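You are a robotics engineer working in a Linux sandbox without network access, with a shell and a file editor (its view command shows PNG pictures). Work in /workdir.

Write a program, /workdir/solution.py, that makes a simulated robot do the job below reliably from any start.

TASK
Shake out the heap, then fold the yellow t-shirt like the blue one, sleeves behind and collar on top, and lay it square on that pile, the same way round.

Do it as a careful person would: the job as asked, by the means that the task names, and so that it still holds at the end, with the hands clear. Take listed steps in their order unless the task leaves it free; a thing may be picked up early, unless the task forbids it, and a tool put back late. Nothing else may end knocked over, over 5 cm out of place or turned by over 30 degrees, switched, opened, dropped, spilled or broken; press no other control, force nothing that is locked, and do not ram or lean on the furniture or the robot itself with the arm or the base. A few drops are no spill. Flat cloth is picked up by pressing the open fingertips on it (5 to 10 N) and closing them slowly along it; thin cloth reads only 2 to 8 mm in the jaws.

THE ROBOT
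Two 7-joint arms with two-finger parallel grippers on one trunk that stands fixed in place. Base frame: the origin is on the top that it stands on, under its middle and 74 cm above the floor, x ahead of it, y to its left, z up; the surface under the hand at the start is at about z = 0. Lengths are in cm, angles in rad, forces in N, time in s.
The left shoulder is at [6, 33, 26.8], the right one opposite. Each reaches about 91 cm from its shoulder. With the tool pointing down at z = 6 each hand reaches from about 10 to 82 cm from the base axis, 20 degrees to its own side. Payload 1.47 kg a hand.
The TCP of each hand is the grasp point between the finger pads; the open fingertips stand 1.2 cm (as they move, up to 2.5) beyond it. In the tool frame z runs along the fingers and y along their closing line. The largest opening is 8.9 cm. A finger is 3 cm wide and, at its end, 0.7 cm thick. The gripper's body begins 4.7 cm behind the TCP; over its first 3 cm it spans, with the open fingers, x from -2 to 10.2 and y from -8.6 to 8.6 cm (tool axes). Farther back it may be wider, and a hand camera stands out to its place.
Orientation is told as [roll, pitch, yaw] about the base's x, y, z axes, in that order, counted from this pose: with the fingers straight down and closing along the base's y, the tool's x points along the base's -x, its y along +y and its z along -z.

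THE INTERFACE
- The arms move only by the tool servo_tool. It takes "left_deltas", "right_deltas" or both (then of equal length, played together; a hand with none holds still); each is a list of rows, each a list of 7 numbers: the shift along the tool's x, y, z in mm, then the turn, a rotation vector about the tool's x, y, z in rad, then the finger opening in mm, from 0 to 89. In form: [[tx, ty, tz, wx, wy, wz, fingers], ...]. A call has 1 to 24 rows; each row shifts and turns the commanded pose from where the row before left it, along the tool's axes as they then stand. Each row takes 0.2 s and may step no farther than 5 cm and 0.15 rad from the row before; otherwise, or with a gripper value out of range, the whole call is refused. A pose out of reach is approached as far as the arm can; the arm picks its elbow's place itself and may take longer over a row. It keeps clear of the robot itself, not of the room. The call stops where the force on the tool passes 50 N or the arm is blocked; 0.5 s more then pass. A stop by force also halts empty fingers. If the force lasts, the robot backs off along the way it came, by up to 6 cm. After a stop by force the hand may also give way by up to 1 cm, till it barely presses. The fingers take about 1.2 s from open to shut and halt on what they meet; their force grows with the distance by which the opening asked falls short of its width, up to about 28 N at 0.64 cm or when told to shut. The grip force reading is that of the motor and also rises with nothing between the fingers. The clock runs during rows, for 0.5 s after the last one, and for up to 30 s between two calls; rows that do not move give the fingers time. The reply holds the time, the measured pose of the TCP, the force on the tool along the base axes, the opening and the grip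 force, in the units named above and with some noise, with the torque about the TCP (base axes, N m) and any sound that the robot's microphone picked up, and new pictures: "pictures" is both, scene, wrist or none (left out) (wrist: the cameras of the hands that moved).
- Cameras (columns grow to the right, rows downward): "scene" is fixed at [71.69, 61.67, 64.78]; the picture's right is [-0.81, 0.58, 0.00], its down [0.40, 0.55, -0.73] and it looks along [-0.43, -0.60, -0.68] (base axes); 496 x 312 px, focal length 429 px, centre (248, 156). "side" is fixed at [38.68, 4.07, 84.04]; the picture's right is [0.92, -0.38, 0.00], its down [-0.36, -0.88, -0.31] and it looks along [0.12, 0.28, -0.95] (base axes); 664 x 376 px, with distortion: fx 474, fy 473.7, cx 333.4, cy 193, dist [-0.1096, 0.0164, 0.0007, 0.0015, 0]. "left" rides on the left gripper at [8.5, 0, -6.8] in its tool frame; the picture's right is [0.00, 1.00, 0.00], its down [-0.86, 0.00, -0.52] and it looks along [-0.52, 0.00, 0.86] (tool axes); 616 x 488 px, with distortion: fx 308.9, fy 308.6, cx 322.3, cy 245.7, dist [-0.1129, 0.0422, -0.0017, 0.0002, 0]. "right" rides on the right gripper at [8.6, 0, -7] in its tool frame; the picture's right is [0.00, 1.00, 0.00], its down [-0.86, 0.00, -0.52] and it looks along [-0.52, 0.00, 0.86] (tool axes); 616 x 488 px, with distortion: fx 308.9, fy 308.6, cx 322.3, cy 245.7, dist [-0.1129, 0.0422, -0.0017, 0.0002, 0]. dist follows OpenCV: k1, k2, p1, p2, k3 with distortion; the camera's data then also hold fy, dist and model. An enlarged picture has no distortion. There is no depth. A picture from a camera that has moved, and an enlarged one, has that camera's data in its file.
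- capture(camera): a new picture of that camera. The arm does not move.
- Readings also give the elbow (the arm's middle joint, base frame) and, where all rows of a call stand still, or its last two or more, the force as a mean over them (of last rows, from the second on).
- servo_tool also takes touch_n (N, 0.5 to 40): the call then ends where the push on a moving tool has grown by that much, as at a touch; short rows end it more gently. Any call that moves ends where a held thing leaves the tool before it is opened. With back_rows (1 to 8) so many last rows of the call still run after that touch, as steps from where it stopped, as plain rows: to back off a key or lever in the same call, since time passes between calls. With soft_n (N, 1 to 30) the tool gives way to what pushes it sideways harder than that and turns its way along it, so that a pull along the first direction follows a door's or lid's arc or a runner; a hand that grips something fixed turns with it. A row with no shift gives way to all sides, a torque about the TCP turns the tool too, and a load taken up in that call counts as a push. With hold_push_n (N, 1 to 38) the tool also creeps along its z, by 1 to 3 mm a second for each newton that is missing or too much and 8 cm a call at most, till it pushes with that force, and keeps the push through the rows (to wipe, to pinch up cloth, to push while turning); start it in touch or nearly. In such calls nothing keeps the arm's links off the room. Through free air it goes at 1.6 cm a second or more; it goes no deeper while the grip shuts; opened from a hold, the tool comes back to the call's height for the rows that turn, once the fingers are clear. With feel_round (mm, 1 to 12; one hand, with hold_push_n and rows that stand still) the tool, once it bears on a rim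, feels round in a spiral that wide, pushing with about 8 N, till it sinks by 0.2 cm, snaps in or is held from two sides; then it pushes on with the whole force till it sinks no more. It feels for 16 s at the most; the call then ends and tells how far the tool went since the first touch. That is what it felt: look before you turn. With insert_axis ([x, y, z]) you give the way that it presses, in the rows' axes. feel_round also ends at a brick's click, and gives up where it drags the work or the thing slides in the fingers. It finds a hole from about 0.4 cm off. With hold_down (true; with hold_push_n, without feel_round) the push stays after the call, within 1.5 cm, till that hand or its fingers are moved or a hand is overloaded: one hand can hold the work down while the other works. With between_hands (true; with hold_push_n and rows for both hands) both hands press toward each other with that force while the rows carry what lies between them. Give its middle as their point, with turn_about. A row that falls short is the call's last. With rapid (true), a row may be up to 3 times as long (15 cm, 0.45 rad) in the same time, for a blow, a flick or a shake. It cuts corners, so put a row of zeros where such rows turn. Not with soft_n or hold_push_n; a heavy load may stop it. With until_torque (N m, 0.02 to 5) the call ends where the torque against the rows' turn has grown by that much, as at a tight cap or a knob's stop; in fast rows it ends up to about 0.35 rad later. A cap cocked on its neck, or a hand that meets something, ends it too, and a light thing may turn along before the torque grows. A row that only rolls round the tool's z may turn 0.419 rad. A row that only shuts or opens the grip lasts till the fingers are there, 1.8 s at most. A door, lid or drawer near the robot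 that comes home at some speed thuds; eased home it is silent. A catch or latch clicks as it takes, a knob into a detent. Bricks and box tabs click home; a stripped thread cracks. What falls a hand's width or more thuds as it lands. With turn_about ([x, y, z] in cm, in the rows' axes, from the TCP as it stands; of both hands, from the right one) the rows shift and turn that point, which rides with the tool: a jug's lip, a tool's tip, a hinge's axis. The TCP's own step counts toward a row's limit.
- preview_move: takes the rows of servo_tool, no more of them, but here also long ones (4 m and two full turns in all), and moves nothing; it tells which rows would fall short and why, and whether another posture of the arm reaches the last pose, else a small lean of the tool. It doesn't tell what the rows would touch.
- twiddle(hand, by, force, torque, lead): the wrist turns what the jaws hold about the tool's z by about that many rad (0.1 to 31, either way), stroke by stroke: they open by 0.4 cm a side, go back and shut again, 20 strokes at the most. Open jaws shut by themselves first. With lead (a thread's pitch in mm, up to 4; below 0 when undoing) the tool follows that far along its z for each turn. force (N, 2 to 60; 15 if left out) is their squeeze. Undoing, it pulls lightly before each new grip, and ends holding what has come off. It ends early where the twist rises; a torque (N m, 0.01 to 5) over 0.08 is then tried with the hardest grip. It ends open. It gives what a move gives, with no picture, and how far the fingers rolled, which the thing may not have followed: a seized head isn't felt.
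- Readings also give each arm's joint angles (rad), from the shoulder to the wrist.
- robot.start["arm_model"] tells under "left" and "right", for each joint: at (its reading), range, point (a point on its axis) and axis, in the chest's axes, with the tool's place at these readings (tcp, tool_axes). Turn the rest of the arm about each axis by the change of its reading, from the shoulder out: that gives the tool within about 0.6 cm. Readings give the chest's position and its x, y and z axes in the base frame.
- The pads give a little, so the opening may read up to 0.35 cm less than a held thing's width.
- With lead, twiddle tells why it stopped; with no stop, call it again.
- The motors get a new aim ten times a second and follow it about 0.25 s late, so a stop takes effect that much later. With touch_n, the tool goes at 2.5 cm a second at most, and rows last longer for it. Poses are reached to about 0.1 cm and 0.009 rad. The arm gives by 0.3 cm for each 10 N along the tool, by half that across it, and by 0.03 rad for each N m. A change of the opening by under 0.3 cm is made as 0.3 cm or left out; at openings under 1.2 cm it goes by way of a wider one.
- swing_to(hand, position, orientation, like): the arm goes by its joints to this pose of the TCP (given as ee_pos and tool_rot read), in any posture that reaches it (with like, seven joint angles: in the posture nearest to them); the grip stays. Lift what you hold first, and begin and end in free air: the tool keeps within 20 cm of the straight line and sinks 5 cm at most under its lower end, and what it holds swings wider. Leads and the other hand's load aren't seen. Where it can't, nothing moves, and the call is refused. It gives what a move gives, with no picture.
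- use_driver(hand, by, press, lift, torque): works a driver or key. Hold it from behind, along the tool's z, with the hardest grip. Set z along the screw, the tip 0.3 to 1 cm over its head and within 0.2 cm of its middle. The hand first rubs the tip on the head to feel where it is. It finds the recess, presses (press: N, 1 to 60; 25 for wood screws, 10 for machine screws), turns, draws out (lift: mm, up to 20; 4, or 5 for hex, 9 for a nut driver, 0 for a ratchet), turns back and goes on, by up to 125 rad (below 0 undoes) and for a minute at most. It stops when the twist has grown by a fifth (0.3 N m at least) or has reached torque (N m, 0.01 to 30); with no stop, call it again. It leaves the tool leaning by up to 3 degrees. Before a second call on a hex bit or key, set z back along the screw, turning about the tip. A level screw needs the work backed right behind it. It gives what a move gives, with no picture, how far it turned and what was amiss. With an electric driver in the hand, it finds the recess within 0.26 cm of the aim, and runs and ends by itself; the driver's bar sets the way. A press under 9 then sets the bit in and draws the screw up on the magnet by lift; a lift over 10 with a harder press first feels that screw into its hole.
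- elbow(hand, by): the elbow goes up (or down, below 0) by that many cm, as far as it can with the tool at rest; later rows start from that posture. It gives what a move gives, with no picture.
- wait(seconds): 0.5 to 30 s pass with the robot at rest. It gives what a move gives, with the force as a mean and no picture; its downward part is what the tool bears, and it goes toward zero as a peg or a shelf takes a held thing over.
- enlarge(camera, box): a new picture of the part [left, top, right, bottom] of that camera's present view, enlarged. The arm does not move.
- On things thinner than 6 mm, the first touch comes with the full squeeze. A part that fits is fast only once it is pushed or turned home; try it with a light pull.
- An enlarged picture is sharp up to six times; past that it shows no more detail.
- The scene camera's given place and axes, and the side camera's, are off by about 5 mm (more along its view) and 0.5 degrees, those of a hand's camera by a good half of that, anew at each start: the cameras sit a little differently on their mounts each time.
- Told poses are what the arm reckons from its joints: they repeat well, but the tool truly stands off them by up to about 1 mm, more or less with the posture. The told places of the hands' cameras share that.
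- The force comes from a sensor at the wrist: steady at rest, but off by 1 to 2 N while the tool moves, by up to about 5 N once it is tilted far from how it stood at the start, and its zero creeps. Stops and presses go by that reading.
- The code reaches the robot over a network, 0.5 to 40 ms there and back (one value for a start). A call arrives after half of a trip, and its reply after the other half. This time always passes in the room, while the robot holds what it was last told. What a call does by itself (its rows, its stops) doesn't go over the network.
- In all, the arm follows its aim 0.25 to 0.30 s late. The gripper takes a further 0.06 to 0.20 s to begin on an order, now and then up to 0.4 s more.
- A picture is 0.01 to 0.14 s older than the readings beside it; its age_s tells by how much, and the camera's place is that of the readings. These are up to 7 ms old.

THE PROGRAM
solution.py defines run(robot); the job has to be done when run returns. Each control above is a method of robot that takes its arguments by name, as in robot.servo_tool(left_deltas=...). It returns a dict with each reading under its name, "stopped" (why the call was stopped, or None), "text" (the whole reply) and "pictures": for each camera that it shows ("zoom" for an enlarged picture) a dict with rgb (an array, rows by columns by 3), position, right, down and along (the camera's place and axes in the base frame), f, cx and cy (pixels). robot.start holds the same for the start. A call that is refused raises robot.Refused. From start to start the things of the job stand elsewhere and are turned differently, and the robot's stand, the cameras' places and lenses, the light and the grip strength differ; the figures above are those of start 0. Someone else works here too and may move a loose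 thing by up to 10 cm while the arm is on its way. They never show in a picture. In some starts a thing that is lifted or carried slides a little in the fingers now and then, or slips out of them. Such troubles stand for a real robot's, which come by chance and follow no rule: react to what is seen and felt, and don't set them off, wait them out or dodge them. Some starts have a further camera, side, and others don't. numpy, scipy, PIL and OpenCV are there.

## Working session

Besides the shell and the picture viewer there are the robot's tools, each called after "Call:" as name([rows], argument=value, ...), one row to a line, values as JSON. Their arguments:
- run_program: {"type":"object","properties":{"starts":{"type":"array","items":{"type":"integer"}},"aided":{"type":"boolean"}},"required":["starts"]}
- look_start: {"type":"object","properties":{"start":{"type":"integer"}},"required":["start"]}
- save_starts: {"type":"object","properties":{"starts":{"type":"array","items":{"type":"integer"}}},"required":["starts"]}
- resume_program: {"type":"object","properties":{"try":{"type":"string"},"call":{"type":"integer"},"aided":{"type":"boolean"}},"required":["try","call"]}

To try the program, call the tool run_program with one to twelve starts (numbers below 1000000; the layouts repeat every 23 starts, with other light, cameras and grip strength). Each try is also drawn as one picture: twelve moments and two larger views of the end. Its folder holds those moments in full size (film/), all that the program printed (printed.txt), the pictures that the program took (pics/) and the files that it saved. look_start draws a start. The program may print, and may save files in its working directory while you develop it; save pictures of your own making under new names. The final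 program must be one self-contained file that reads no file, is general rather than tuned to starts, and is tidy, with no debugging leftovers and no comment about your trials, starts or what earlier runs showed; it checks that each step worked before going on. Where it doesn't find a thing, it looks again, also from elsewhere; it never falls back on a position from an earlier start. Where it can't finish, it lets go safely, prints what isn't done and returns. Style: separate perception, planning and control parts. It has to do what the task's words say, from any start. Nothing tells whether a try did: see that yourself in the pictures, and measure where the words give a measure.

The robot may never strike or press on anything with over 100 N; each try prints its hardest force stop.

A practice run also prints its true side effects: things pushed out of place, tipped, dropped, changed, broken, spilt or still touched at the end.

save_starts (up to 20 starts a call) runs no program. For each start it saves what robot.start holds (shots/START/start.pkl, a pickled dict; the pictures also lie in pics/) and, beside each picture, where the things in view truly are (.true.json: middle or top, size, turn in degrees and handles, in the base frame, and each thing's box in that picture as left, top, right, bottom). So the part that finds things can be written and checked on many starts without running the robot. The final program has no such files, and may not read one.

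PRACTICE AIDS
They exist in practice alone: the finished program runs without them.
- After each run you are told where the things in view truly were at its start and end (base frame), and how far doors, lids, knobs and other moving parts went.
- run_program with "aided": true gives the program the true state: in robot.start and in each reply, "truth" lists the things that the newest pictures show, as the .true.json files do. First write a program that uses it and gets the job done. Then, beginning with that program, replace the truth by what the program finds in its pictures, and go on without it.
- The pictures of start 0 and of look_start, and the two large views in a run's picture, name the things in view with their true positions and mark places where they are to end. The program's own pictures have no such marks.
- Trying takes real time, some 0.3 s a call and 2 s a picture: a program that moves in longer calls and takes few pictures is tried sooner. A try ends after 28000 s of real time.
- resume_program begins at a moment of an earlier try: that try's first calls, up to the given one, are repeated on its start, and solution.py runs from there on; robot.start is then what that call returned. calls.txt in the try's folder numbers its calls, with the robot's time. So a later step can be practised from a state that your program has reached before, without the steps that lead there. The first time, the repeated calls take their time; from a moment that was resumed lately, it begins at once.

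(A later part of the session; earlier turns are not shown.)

```bash
cd /workdir && cat dev/seq.py dev/zoom.py dev/mock.py dev/lib.py && python3 dev/brief.py 015 && ls runs/015_start21 runs/015_start21/film && nproc && free -g
```

```text
"""rows of looks for each start: python3 dev/seq.py RUN starts [n] [size]"""
import sys; sys.path.insert(0,'/workdir/dev')
from lib import *
run=sys.argv[1]; n=int(sys.argv[3]) if len(sys.argv)>3 else 8; size=1600//n
rows=[]
for st in sys.argv[2].split(','):
    fs=sorted(glob.glob(f'/workdir/runs/{run}_start{st}/v*.png')); ims=[]
    for f in fs:
        im=cv2.imread(f); m=(im[...,0]==255)&(im[...,1]==0)&(im[...,2]==255)
        if m.any():
            ys,xs=np.nonzero(m); c=to_table([(xs.min()+xs.max())/2,(ys.min()+ys.max())/2]); r=max(np.ptp(xs),np.ptp(ys))*CELL/2+3
        else: c,r=(38,0),30
        ims.append(crop(im,c,max(r,14),f'{st} {os.path.basename(f)[1:-4]}',size))
    while len(ims)%n or not ims: ims.append(np.zeros((size,size,3),np.uint8))
    rows+=ims
montage(rows)
"""python3 dev/zoom.py size radius 'RUN/start/view[@x,y]' ...  raw picture crops with the pinches that follow"""
import sys,ast; sys.path.insert(0,'/workdir/dev')
from lib import *
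size,r=int(sys.argv[1]),float(sys.argv[2]); ims=[]
def fine(pic,c,r,size,h=0.5):
    g=np.linspace(r,-r,size); P=np.dstack([np.repeat((c[0]+g)[:,None],size,1),np.repeat((c[1]+g)[None],size,0),np.full((size,size),h)])
    return cv2.remap(pic['rgb'],project(pic,P).astype(np.float32),None,cv2.INTER_CUBIC)[...,::-1].copy()
for a in sys.argv[3:]:
    a,_,c=a.partition('@'); run,st,k=a.split('/')
    d=glob.glob(f'/workdir/runs/{run}_start{st}')[0]; f=glob.glob(f'{d}/v{int(k):02d}_*.pkl')[0]
    pic,g,truth=pickle.load(open(f,'rb'))[:3]
    if c: c=np.array([float(v) for v in c.split(',')])
    else:
        o=find_shirt(TopView(pic,2.0,g and Pose(*g))).outline; c=(o.min(0)+o.max(0))/2
    im=fine(pic,c,r,size,6.0 if c[1]<-25 else 1.5 if r<20 else 0.5); px=lambda p:tuple(int(v) for v in ((c[1]+r-p[1])*size/2/r,(c[0]+r-p[0])*size/2/r))
    L=open(d+'/log.txt').read().split(f'== look {int(k)} ')[1].split('== look')[0]
    for m in re.finditer(r'== pinch (\w+) (\[.*?\]) (\[.*?\])',L):
        e,i=np.array(ast.literal_eval(m[2])),np.array(ast.literal_eval(m[3])); cv2.arrowedLine(im,px(e),px(e+2.5*i),(0,0,255),1,cv2.LINE_AA)
    if truth:
        for t,m in zip('HHSSN',truth['own_corners']+[truth['neck']]): cv2.circle(im,px(m),3,(255,0,0),-1)
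    cv2.putText(im,a,(3,13),0,0.45,(255,255,255),1); ims.append(im)
montage(ims)
"""kinematic stand-in: checks rows, reach, shelf; draws a fixed polygon"""
import sys, os, pickle, json, numpy as np, cv2, shutil
from scipy.spatial.transform import Rotation as Rot
src=open('/workdir/solution.py').read()
st=int(sys.argv[1]) if len(sys.argv)>1 else 8
d=f'/tmp/mock_start{st}'; shutil.rmtree(d,ignore_errors=True); os.makedirs(d); os.chdir(d)
G={'__name__':'sol'}; exec(compile(src,'/workdir/solution.py','exec'),G)
D=np.diag([-1.,1,-1])
half=[(0,0),(14,0),(14,24),(19.5,22.5),(23.5,31),(14,37),(6,39.5),(0,38.5)]
poly=np.array(half+[(-x,y) for x,y in half[-2:0:-1]],float)
SH=np.stack([61-poly[:,1],poly[:,0]+0],1)
PILE=np.array([float(v) for v in os.environ.get('PILE','0,-9').split(',')]); WALL=71.3; YC=np.clip(PILE[1]+3.5,0,8)
HEAP=np.array([float(v) for v in os.environ.get('HEAP','55,27').split(',')])
SEQ=os.environ.get('SEQ','heap,T,flat,flat,side1,strip,packet,done').split(',')
half=[(0,0),(16,0),(16,24),(20,23.5),(24,33),(6,42),(0,41)]
poly=np.array(half+[(-x,y) for x,y in half[-2:0:-1]],float)
F=lambda P:np.stack([58-np.array(P,float)[:,1],np.array(P,float)[:,0]+YC],1)
SHAPES=dict(heap=HEAP+np.array([[3,-12.5],[9,-6],[9,2],[5,8],[-5.4,11],[-9,6.5],[-8,-1],[-3,-9]]),T=F([(-16,34),(16,34),(16,9),(24,3),(23,1),(-23,1),(-24,3),(-16,9)]),flat=F(poly),up=F(poly),
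  side1=F(np.c_[np.maximum(poly[:,0],-8.8),poly[:,1]]),strip=F(np.c_[np.clip(poly[:,0],-8.8,8.8),np.where(poly[:,1]>30,np.maximum(poly[:,1],40.5),poly[:,1])]),packet=F([(-8.8,-1),(8.8,-1),(8.8,20),(-8.8,20)]),done=np.array([[17,-31],[38,-31],[38,-48],[17,-48.]])+PILE,
  kite=F([(25,2),(-25,2),(-15,32),(-5,28)]),tri=F([(25,2),(-25,2),(0,20)]),tail=F([(24,18),(-24,20),(0,28)]),turned=np.stack([38.5+poly[:,0],YC-12+poly[:,1]],1))
class Refused(Exception): pass
class Mock:
    Refused=Refused
    def __init__(s):
        s.start=pickle.load(open(f'/workdir/shots/{st%23}/start.pkl','rb')); s.r={k:v for k,v in s.start.items() if k not in('pictures','arm_model')}
        s.arm={h:G['Arm'](s.start['arm_model'][h],np.array([0,0,26.8])) for h in('left','right')}
        s.r['truth']=[{'name':'yellow t-shirt','own_corners':[[57,15,0],[57,-15,0],[30,23.5,0],[30,-23.5,0]],'neck':[22.5,0,0],'lies_open':1,'centre':[38,3,0]}]; s.n=0; s.start['truth']=s.r['truth']
    def pose(s,h): return np.array(s.r[h+'_ee_pos'],float),Rot.from_euler('xyz',s.r[h+'_tool_rot']).as_matrix()@D
    def set(s,h,p,R): s.r[h+'_ee_pos']=list(p); s.r[h+'_tool_rot']=list(Rot.from_matrix(R@D).as_euler('xyz'))
    def check(s,h,p,R,warn):
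        q,e=s.arm[h].posture(p,R); s.r[h+'_joint angles']=list(q)
        tcp,T,P,A=s.arm[h].forward(q)
        if e>0.3: warn.setdefault(h+' reach',(p.round(1),R[:,2].round(2),round(e,1),q.round(2)))
        if abs(q[6])>2.85 and s.n>1: warn.setdefault(h+' q7',(p.round(1),q.round(2)))
        if q[3]>3.06: warn.setdefault(h+' q4',(p.round(1),q.round(2)))
        balls=[(p+R@[0,0,-27],5.5),(P[4],6),(p+R@[8.5,0,-7.5],3),(p+R@[0,0,-12],5.5),(p+R@[0,0,-20],5),((P[3]+P[4])/2,6),(P[3],7)]
        for c,r in balls:
            if np.hypot(max(0,50.5-c[0]),max(0,62-c[2]))<r: warn.setdefault(h+' shelf',(p.round(1),c.round(1)))
            if c[0]+r>WALL: warn.setdefault(h+' wall',(p.round(1),c.round(1)))
            if c[2]-r<0: warn.setdefault(h+' table',(p.round(1),c.round(1)))
            if c[2]+r>82: warn.setdefault(h+' high',(p.round(1),c.round(1)))
            if np.hypot(c[0],c[1])<r+6: warn.setdefault(h+' pole',(p.round(1),c.round(1)))
        s.balls[h]=balls
        if len(s.balls)==2 and (h=='right' or not s.both):
            m=min(np.linalg.norm(a-b)-ra-rb for a,ra in s.balls['left'] for b,rb in s.balls['right'])
            if m<1: warn.setdefault('arms',(h,p.round(1),round(m,1)))
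    both=False; balls={}; k=0; was=False
    def stage(s): return SEQ[min(s.k,len(SEQ)-1)]
    def shape(s): return SHAPES[s.stage()]
    def rep(s,dt,**k):
        s.n+=1; s.r['t']+=dt; return dict(s.r,stopped=None,text='',**k)
    def servo_tool(s,left_deltas=None,right_deltas=None,rapid=False,**kw):
        warn={}; rows={h:r for h,r in(('left',left_deltas),('right',right_deltas)) if r}
        n=len(next(iter(rows.values()))); assert 1<=n<=24 and all(len(r)==n for r in rows.values())
        json.dumps(kw); s.both=len(rows)==2
        for i in range(n):
            for h,rr in rows.items():
                r=rr[i]; k=3 if rapid else 1; p,R=s.pose(h)
                if np.linalg.norm(r[:3])>50*k or np.linalg.norm(r[3:6])>0.15*k or not 0<=r[6]<=89: raise Refused(f'row {i} {h} {np.round(r,3)}')
                p=p+R@r[:3]/10; R=R@Rot.from_rotvec(r[3:6]).as_matrix(); s.set(h,p,R); s.r[h+'_width']=max(r[6]/10,0.45); s.r[h+'_grasp_force']=25 if r[6]<3 else 0
                if i%2==(n-1)%2: s.check(h,p,R,warn)
        now=any(s.r[h+'_width']<0.5 for h in s.arm)
        if s.was and not now: s.k+=1
        s.was=now
        for k,v in warn.items(): print('call',s.n+1,k,*v)
        return s.rep(n*0.2+0.5)
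    def swing_to(s,hand,position,orientation,like=None):
        s.set(hand,np.array(position),Rot.from_euler('xyz',orientation).as_matrix()@D); w={}; s.check(hand,*s.pose(hand),w)
        for k,v in w.items(): print('swing',k,*v)
        return s.rep(4)
    def elbow(s,hand,by): return s.rep(1)
    def wait(s,seconds): return s.rep(seconds)
    def preview_move(s,**k): return s.rep(0)
    def capture(s,camera):
        pic=dict(s.start['pictures'][camera])
        if camera in s.arm:
            p,R=s.pose(camera); pic.update(position=p+R@[8.5,0,-6.8],right=R@[0,1,0],down=R@[-.856,0,-.517],along=R@[-.517,0,.856])
            im=np.zeros_like(pic['rgb']); im[:]=(180,145,110)
            for P,z,c in((np.array([[17,-31],[38,-31],[38,-35],[36.5,-39.5],[38,-44],[38,-48],[17,-48.]])+PILE,3.5,(60,120,200)),(s.shape(),0.3,(200,160,30)))+((((np.array([[30,-4],[38,-4],[38,4],[30,4.]])+[0,YC],0.3,(40,60,140)),)) if s.stage()=='up' else ())+((np.array([[31,-36],[36,-36],[36,-43],[31,-43.]])+PILE,3.5,(45,95,165)),(np.array([[WALL,-70],[90,-70],[90,60],[WALL,60.]]),0,(110,140,120))):
                P=np.vstack([np.linspace(a,b,16) for a,b in zip(P,np.roll(P,-1,0))])
                uv=G['project'](pic,np.c_[P,np.full(len(P),z)]); uv=uv[uv[:,0]>-3e3]
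                if len(uv)>2: cv2.fillPoly(im,[uv.astype(np.int32)],c)
            pic['rgb']=im
        return s.rep(0.05,pictures={camera:pic})
m=Mock(); G['run'](m); print('done calls',m.n,'t',round(m.r['t']))
import glob,pickle,re,os,cv2,numpy as np,sys
G={'__name__':'sol'}
exec(compile(''.join(open(f).read() for f in sorted(glob.glob('/workdir/src/*.py'))),'sol','exec'),G)
globals().update({k:v for k,v in G.items() if not k.startswith('__')})
def views(pat,height=0.5):
    fs=sorted(glob.glob('/workdir/runs/'+pat+'.pkl'),key=lambda f:(f.split('/')[-2][:3],int(re.findall(r'start(\d+)',f)[0]),f))
    for f in fs:
        pic,g,truth=pickle.load(open(f,'rb'))[:3]
        yield f.split('/')[-2].replace('_start','/')+' '+f.split('/')[-1][1:-4],TopView(pic,height,g and Pose(*g)),truth
def canvas(v):
    im=np.clip(v.rgb,0,255).astype(np.uint8)[...,::-1].copy(); im[~v.seen]//=3; return im
def line(im,pts,c=(255,0,255),closed=False): cv2.polylines(im,[(to_cells(np.array(pts)[:,:2])*8).round().astype(np.int32)],closed,c,1,cv2.LINE_AA,3)
def dot(im,p,c=(0,0,255)): cv2.circle(im,tuple(int(x) for x in to_cells(np.array(p[:2]))),4,c,2)
def crop(im,c,r,name,size=320):
    u,v=to_cells(np.array(c)); n=int(2*r/CELL)
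    o=cv2.resize(cv2.getRectSubPix(im,(n,n),(float(u),float(v))),(size,size),interpolation=cv2.INTER_AREA if n>size else cv2.INTER_CUBIC)
    for k,t in enumerate(name.split('\n')): cv2.putText(o,t,(3,13+15*k),0,0.45,(255,255,255),1)
    return o
def montage(ims,out='a'):
    c=max(1,1600//ims[0].shape[1]); ims=list(ims)
    while len(ims)%c: ims.append(ims[0]*0)
    cv2.imwrite('/workdir/view/'+out+'.png',np.vstack([np.hstack(ims[i:i+c]) for i in range(0,len(ims),c)]))
12: v1 tips v2 hem v3 sleeves side 1 v4 side -1 v5 in_half v6 lay v7 v8 
    final laid [-0.39, 0.38] -0.01 20.36 16.93 oh 0.54 mis 0.58 collar 0.6 [] [30.5, -44.7, 5.6] 8.4
    v9 
    final patted [-0.52, 0.36] -0.02 20.39 16.96 oh 0.55 mis 0.74 collar 0.4 [] [30.4, -44.7, 5.4] 7.3
   
13: v1 tips v2 hem v3 sleeves side 1 v4 side -1 v5 in_half v6 lay v7 v8 
    final laid [-0.99, 0.49] -0.04 21.15 18.16 oh 1.03 mis 1.38 collar 0.6 [] [29.2, -42.6, 5.4] 7.9
    lay 4.02 v9 v10 
    final relaid [-0.9, 0.41] -0.05 20.92 19.43 oh 1.22 mis 1.92 collar 1.4 [] [28.3, -41.8, 5.9] 10.2
   
14: v1 tips !the fingers did not take the cloth let_go v2 tips v3 hem v4 side 1 v5 side -1 v6 in_half v7 lay v8 v9 
    final laid [-1.02, -0.47] 0.01 20.44 16.06 oh 0.45 mis 1.17 collar 0.2 [] [24.4, -34.5, 5.5] 8.4
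    v10 fetch tail v11 apex tail v12 apex tips v13 hem 
    TROUBLE the shirt does not lie flat
   
15: v1 tips v2 hem v3 turn_round !a place is out of reach 
    TROUBLE a place is out of reach
   
16: v1 tips v2 hem v3 sleeves side 1 v4 side -1 v5 in_half v6 lay v7 v8 
    final laid [0.56, -0.7] 0.16 22.5 17.45 oh 1.7 mis 2.64 collar -0.2 ['something sticks out', 'it is not square'] [30.4, -46.5, 5.9] 10.2
    v9 
    final patted [0.8, -0.79] 0.15 22.39 17.5 oh 1.42 mis 2.63 collar -0.2 ['something sticks out', 'it is not square'] [30.2, -46.5, 5.5] 8.3
   
17: v1 tips v2 hem v3 side 1 v4 side -1 v5 in_half v6 lay v7 !the fingers did not take the cloth lay 0.7 v8 v9 
    final laid [-0.85, 0.28] -0.03 21.07 19.36 oh 0.69 mis 1.64 collar 2.4 [] [30.2, -43.2, 5.6] 8.5
    lay 4.3 v10 v11 
    final relaid [-1.24, 0.43] 0.03 20.19 20.48 oh 0.88 mis 2.3 collar 1.6 ['it differs in size', 'it is not square'] [29.4, -44.2, 6.1] 9.5
   
18: v1 tips v2 hem v3 sleeves side 1 v4 side -1 v5 in_half v6 lay v7 v8 
    final laid [0.82, -0.77] 0.06 21.4 16.0 oh 0.77 mis 1.91 collar 1.0 [] [27.2, -50.4, 5.5] 8.1
    v9 fetch tail v10 apex tail v11 apex tail v12 apex tail 
    TROUBLE the shirt does not lie flat
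   
19: v1 tips v2 hem v3 turn_round v4 hem !stopped in row 3 (left hand): the force on the tool passed its limit a 
    TROUBLE stopped in row 3 (left hand): the force on the tool passed its limit at 66 N (the readings are from after the stop) (hand on the other arm); the commanded pose is now the measured one
   
20: v1 tips v2 hem v3 side 1 v4 side -1 v5 in_half v6 !the fingers did not take the cloth in_half 0.7 v7 lay v8 v9 
    final laid [0.26, -1.07] 0.03 20.42 17.77 oh 0.81 mis 1.85 collar 0.8 [] [31.6, -45.8, 5.6] 8.1
    v10 
    final patted [0.12, -1.01] 0.04 20.23 17.36 oh 0.82 mis 1.63 collar 0.4 [] [31.5, -45.8, 5.4] 7.5
   
21: v1 tips v2 hem v3 sleeves side 1 v4 side -1 v5 in_half v6 lay v7 MEET v8 
    final laid [4.9, -2.08] 0.21 19.2 16.52 oh 1.78 mis 7.6 collar -0.2 ['something sticks out'] [29.7, -52.3, 5.2] 8.5
    lay 4.13 v9 !the cloth is out of reach 
    TROUBLE the cloth is out of reach
   
22: v1 tips v2 hem v3 sleeves side 1 v4 MEET side -1 v5 in_half v6 lay v7 v8 
    final laid [0.88, -0.1] 0.01 22.43 17.37 oh 0.47 mis 1.71 collar 0.2 [] [32.5, -44.6, 5.5] 7.8
    v9 fetch tail v10 apex tail v11 apex tips v12 hem 
    TROUBLE the shirt does not lie flat
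   
23: v1 tips v2 hem v3 side 1 v4 side -1 v5 in_half v6 lay v7 v8 
    final laid [0.64, -0.51] 0.08 21.31 16.25 oh 0.39 mis 1.76 collar 0.6 [] [26.0, -49.6, 5.7] 8.5
   
runs/015_start21:
calls.txt
film
film.png
log.txt
pics
printed.txt
solution.py
v01_look.pkl
v01_look.png
v02_look.pkl
v02_look.png
v03_look.pkl
v03_look.png
v04_look.pkl
v04_look.png
v05_look.pkl
v05_look.png
v06_look.pkl
v06_look.png
v07_look.pkl
v07_look.png
v08_look.pkl
v08_look.png
v09_look.pkl
v09_look.png

runs/015_start21/film:
00_0s.png
01_18s.png
02_36s.png
03_53s.png
04_70s.png
05_82s.png
06_109s.png
07_124s.png
08_149s.png
09_180s.png
10_204s.png
11_233s.png
2
               total        used        free      shared  buff/cache   available
Mem:               3           0           3           0           0           3
Swap:              0           0           0
```

```bash
cd /workdir && python3 dev/zoom.py 400 27 015/12/3 015/13/3 015/14/4 015/16/3 015/17/3 015/18/3 015/20/3 015/21/3 015/22/3 015/23/3 && cp view/a.png view/b.png && python3 dev/zoom.py 400 27 015/12/4 015/13/4 015/14/5 015/16/4 015/17/4 015/18/4 015/20/4 015/21/4 015/22/4 015/23/4; grep -n "== " runs/015_start12/log.txt | cut -c1-150 | head -40
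```

```text
5:== find_pile
17:== look 1 top 11.1 area 300.04 print 0.2 w 21.15 l 16.31 m 8.3 rise [-0.65, -0.76] hem [68.82, 30.7]
18:== spread_by_tips
19:== pinch left [56.0, 33.73] [0.52, -0.85] facing 0.55
20:== pinch right [68.8, 13.47] [-0.05, 1.0] facing 0.05
25:== spread 33.66 52.6
35:== look 2 top 2.9 area 1037.56 print 22.88 w 31.4 l 30.77 m 0.24 rise [1.0, -0.0] hem [28.21, 0.07]
36:== spread_by_hem
37:== pinch left [28.6, 13.47] [1.0, -0.0] facing -1.57
38:== pinch right [28.4, -13.33] [1.0, -0.0] facing 1.57
42:== spread 40.08 29.4
51:== look 3 top 3.5 area 1337.4 print 0.0 w 31.25 l 42.73 m 0.23 rise [-1.0, 0.04] hem [57.94, -0.38]
52:== draw_sleeves_out 0.0
53:== pinch left [26.33, 18.43] [-0.05, -1.0] facing -0.05
54:== pinch right [24.6, -17.4] [0.05, 1.0] facing -0.05
62:== fold_side 1 0.0
65:== look 4 top 3.3 area 1347.32 print 0.0 w 31.22 l 42.69 m 0.31 rise [-1.0, 0.04] hem [57.91, -0.41]
66:== pinch right [24.47, -17.8] [0.05, 1.0] facing -0.05
67:== pinch left [54.48, -15.87] [0.05, 1.0] facing -0.05
74:== fold_side -1 0.0
77:== look 5 top 4.4 area 1021.6 print 0.0 w 23.88 l 43.01 m 2.64 rise [-1.0, 0.06] hem [58.31, 2.6]
78:== pinch left [26.93, 18.84] [-0.05, -1.0] facing -0.05
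79:== pinch right [56.62, 14.74] [-0.05, -1.0] facing -0.05
86:== fold_in_half 0.0
89:== look 6 top 4.6 area 671.32 print 0.0 w 42.35 l 15.89 m 4.64 rise [0.08, 1.0] hem [36.33, -7.83]
90:== pinch left [16.8, 7.75] [0.97, -0.26] facing 1.31
91:== pinch right [16.8, -5.07] [0.99, 0.14] facing -1.43
98:== find_pile
104:== lay_on_pile 0.0 0.0
107:== look 7 top 4.6 area 318.56 print 37.08 w 19.63 l 16.2 m 5.0 rise [0.06, 1.0] hem [47.8, -8.53]
108:== carry
109:== pinch left [58.3, 4.92] [-1.0, 0.09] facing -1.66
110:== pinch right [57.92, -7.89] [-1.0, 0.09] facing -1.66
122:== look 8 top 8.4 area 335.56 print 42.0 w 20.04 l 17.08 m 7.14 rise [-0.06, 1.0] hem [32.12, -52.92]
142:== look 9 top 7.3 area 338.6 print 39.36 w 19.94 l 17.29 m 5.3 rise [-0.05, 1.0] hem [31.86, -53.31]
```

View /workdir/view/a.png

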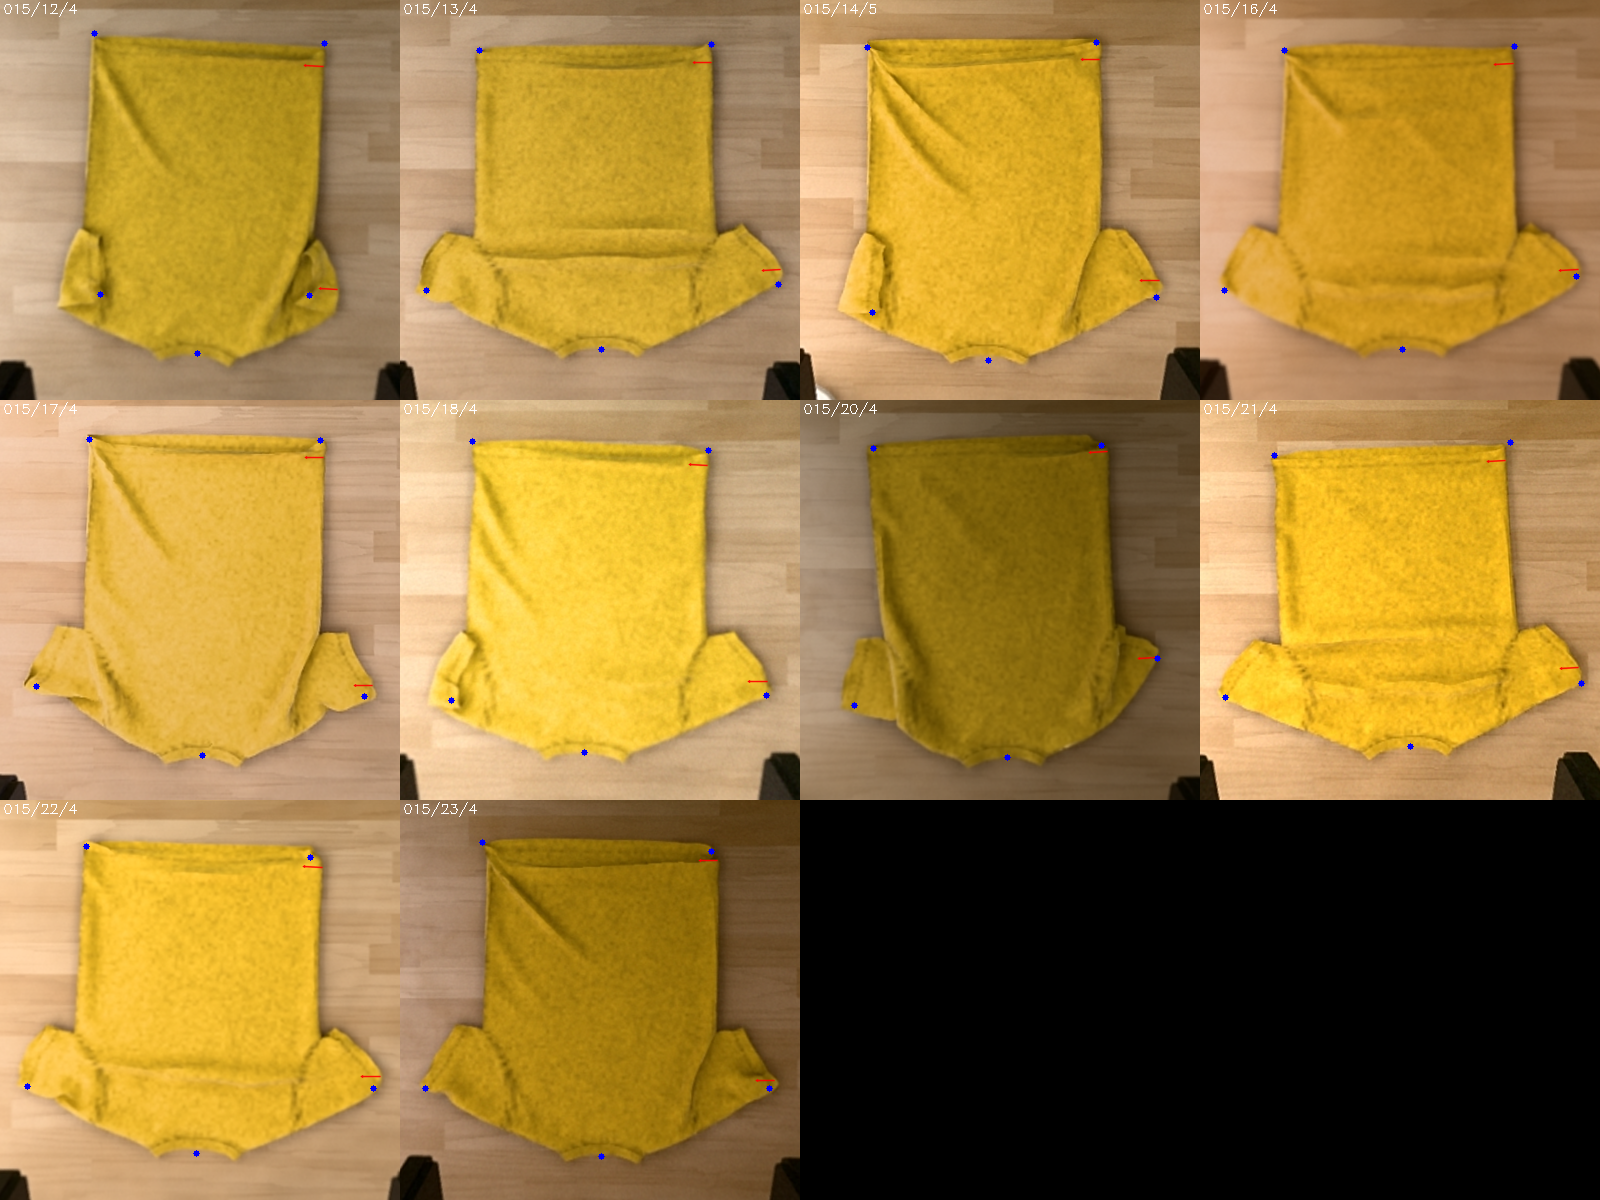

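```bash
cd /workdir && for s in 12 18 13 21; do echo $s; sed -n '/== draw_sleeves_out/,/== fold_side 1/p' runs/015_start$s/log.txt | sed 's/ q [-0-9.,]*//g' | cut -c1-260; done; python3 dev/zoom.py 400 25 015/12/6 015/13/6 015/14/7 015/16/6 015/17/6 015/18/6 015/20/6 015/21/6 015/22/6 015/23/6
```

```text
12
== draw_sleeves_out 0.0
== pinch left [26.33, 18.43] [-0.05, -1.0] facing -0.05
== pinch right [24.6, -17.4] [0.05, 1.0] facing -0.05
#38 servo 19  t=92.6 w=550 l p 26.5,18.4,2.8 F -0.5,0.6,3.4 w 3.91 g 0 | r p 25.0,-17.2,2.8 F -1.5,0.4,6.0 w 4.45 g 1 
#39 servo 7 {'hold_push_n': 7.0} t=95.2 w=595 l p 26.5,16.6,2.8 F 0.5,2.1,6.8 w 0.34 g 28 | r p 25.1,-15.0,3.0 F -0.3,-1.5,7.9 w 0.42 g 10 
#40 servo 3  t=97.7 w=640 r p 25.1,-15.0,3.1 F 0.0,-0.6,0.9 w 0.30 g 28 
#41 servo 1  t=98.5 w=649 l p 26.2,16.5,3.0 F 0.7,0.5,1.4 w 0.34 g 28 | r p 24.8,-14.9,3.0 F 1.2,-1.2,6.3 w 0.30 g 28 
#42 servo 21 {'touch_n': 2.0} t=99.6 w=662 l p 26.2,16.8,3.0 F 0.1,0.2,0.8 w 0.34 g 28 | r p 24.7,-15.1,3.0 F -0.1,-1.3,3.6 w 0.30 g 28 STOP stopped in row 3 (right hand): the force on the tool changed by as much as was asked; the commanded pose now l
#43 servo 1  t=100.8 w=675 l p 26.2,16.8,3.0 F 0.3,0.6,0.9 w 1.52 g 0 | r p 24.7,-15.1,3.0 F -0.1,-0.6,4.9 w 1.52 g 0 
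#44 servo 6  t=102.6 w=692 l p 26.3,20.3,9.3 F 0.1,0.2,0.1 w 3.34 g 0 | r p 24.6,-18.7,9.3 F 0.1,-0.5,-0.1 w 3.46 g 0 
== fold_side 1 0.0
18
== draw_sleeves_out 0.0
== pinch left [25.02, 18.0] [0.01, -1.0] facing 0.01
== pinch right [26.0, -22.7] [-0.01, 1.0] facing 0.01
#39 servo 19  t=94.3 w=570 l p 25.4,17.9,2.9 F -0.4,0.2,2.7 w 4.42 g 0 | r p 26.4,-22.4,2.9 F -0.7,-0.2,0.3 w 4.35 g 0 
#40 servo 7 {'hold_push_n': 7.0} t=96.8 w=613 l p 25.5,15.7,3.0 F 0.3,2.0,7.7 w 0.48 g 8 | r p 26.5,-20.2,2.8 F -0.5,-2.8,8.7 w 0.32 g 6 
#41 servo 3  t=104.1 w=700 l p 25.6,15.7,3.1 F -0.1,0.0,1.7 w 0.45 g 7 | r p 26.5,-20.2,2.9 F -0.6,-0.4,0.5 w 0.26 g 27 
#42 servo 1  t=104.9 w=710 l p 25.1,15.6,3.0 F 1.0,0.0,3.9 w 0.45 g 7 | r p 26.0,-20.2,2.9 F -0.3,-0.3,1.0 w 0.26 g 28 
#43 servo 18 {'touch_n': 2.0} t=106.9 w=733 l p 25.4,18.1,3.0 F -0.3,0.1,3.5 w 0.45 g 7 | r p 26.2,-21.9,3.0 F -0.5,-0.3,0.0 w 0.26 g 28 STOP stopped in row 7 (left hand): the force on the tool changed by as much as was asked; the commanded pose now li
#44 servo 1  t=108.1 w=746 l p 25.4,18.1,3.0 F -0.3,0.5,3.9 w 1.63 g 0 | r p 26.2,-21.9,3.0 F -0.5,-0.4,0.0 w 1.44 g 0 
#45 servo 6  t=109.8 w=761 l p 25.3,21.7,9.4 F -0.2,0.0,0.3 w 3.46 g 0 | r p 26.3,-25.5,9.4 F -0.5,-0.4,-0.2 w 3.36 g 0 
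== fold_side 1 0.0
13
== draw_sleeves_out 0.0
== pinch left [27.96, 20.8] [0.01, -1.0] facing 0.01
== pinch right [27.84, -23.7] [-0.01, 1.0] facing 0.01
#35 servo 19  t=89.8 w=576 l p 28.0,20.8,2.8 F -0.1,0.6,-0.4 w 4.36 g 0 | r p 28.0,-23.6,2.8 F 0.4,-0.1,0.5 w 4.36 g 0 
#36 servo 7 {'hold_push_n': 7.0} t=92.2 w=610 l p 28.2,18.5,2.8 F 0.3,2.2,6.8 w 0.32 g 5 | r p 28.1,-21.4,2.8 F 0.7,-2.2,7.4 w 0.32 g 3 
#37 servo 3  t=99.1 w=699 l p 28.2,18.5,2.8 F 0.2,0.2,0.2 w 0.24 g 24 | r p 28.1,-21.4,2.9 F 0.2,-0.3,0.8 w 0.32 g 4 
#38 servo 1  t=99.8 w=708 l p 27.8,18.4,2.8 F 0.5,0.3,1.0 w 0.24 g 24 | r p 27.8,-21.3,2.9 F 0.4,-0.4,0.6 w 0.32 g 3 
#39 servo 10 {'touch_n': 2.0} t=102.4 w=734 l p 28.2,22.9,3.2 F 0.1,-1.5,-0.4 w 0.24 g 24 | r p 28.7,-23.9,3.2 F 0.1,1.3,0.0 w 0.32 g 4 
#40 servo 1  t=103.5 w=744 l p 28.2,22.9,3.2 F 0.0,-0.1,-0.2 w 1.44 g 0 | r p 28.7,-23.9,3.2 F 0.3,-0.2,0.1 w 1.52 g 0 
#41 servo 6  t=105.3 w=754 l p 28.3,26.5,9.8 F -0.1,0.3,-0.5 w 3.36 g 0 | r p 28.7,-27.5,9.6 F 0.1,-0.1,0.0 w 3.44 g 0 
== fold_side 1 0.0
21
== draw_sleeves_out 0.0
== pinch left [24.56, 22.4] [0.03, -1.0] facing 0.03
== pinch right [25.67, -22.1] [-0.03, 1.0] facing 0.03
#38 servo 19  t=98.4 w=553 l p 25.0,22.3,3.0 F -0.1,0.0,0.2 w 4.46 g 0 | r p 26.0,-21.9,2.8 F 0.0,-0.2,0.2 w 4.46 g 0 
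#39 servo 7 {'hold_push_n': 7.0} t=101.0 w=595 l p 25.2,20.0,2.9 F 0.1,1.6,8.0 w 0.26 g 8 | r p 26.2,-19.6,2.8 F -3.4,-4.1,21.8 w 0.36 g 4 
#40 servo 3  t=108.7 w=683 l p 25.2,20.0,3.0 F 0.1,-0.3,1.1 w 0.23 g 28 | r p 26.2,-19.7,2.9 F 0.3,0.4,2.3 w 0.40 g 5 
#41 servo 1  t=109.5 w=694 l p 24.6,19.9,3.0 F 0.2,0.0,0.7 w 0.23 g 28 | r p 25.5,-19.7,2.9 F 0.9,0.1,2.6 w 0.40 g 5 
#42 servo 12 {'touch_n': 2.0} t=112.3 w=724 l p 25.8,23.5,3.4 F 0.1,-1.8,0.2 w 0.23 g 28 | r p 26.8,-23.9,3.1 F 0.3,1.4,0.1 w 0.40 g 5 STOP stopped in row 11 (left hand): the force on the tool changed by as much as was asked; the commanded pose now l
#43 servo 1  t=113.5 w=737 l p 25.7,23.6,3.4 F 0.2,-0.5,0.1 w 1.45 g 0 | r p 26.8,-23.9,3.1 F 0.3,-0.1,-0.1 w 1.58 g 0 
#44 servo 6  t=115.8 w=751 l p 25.8,27.0,9.9 F 0.0,0.0,0.0 w 3.37 g 0 | r p 26.9,-27.3,9.7 F 0.4,-0.1,0.0 w 3.40 g 0 
== fold_side 1 0.0
```

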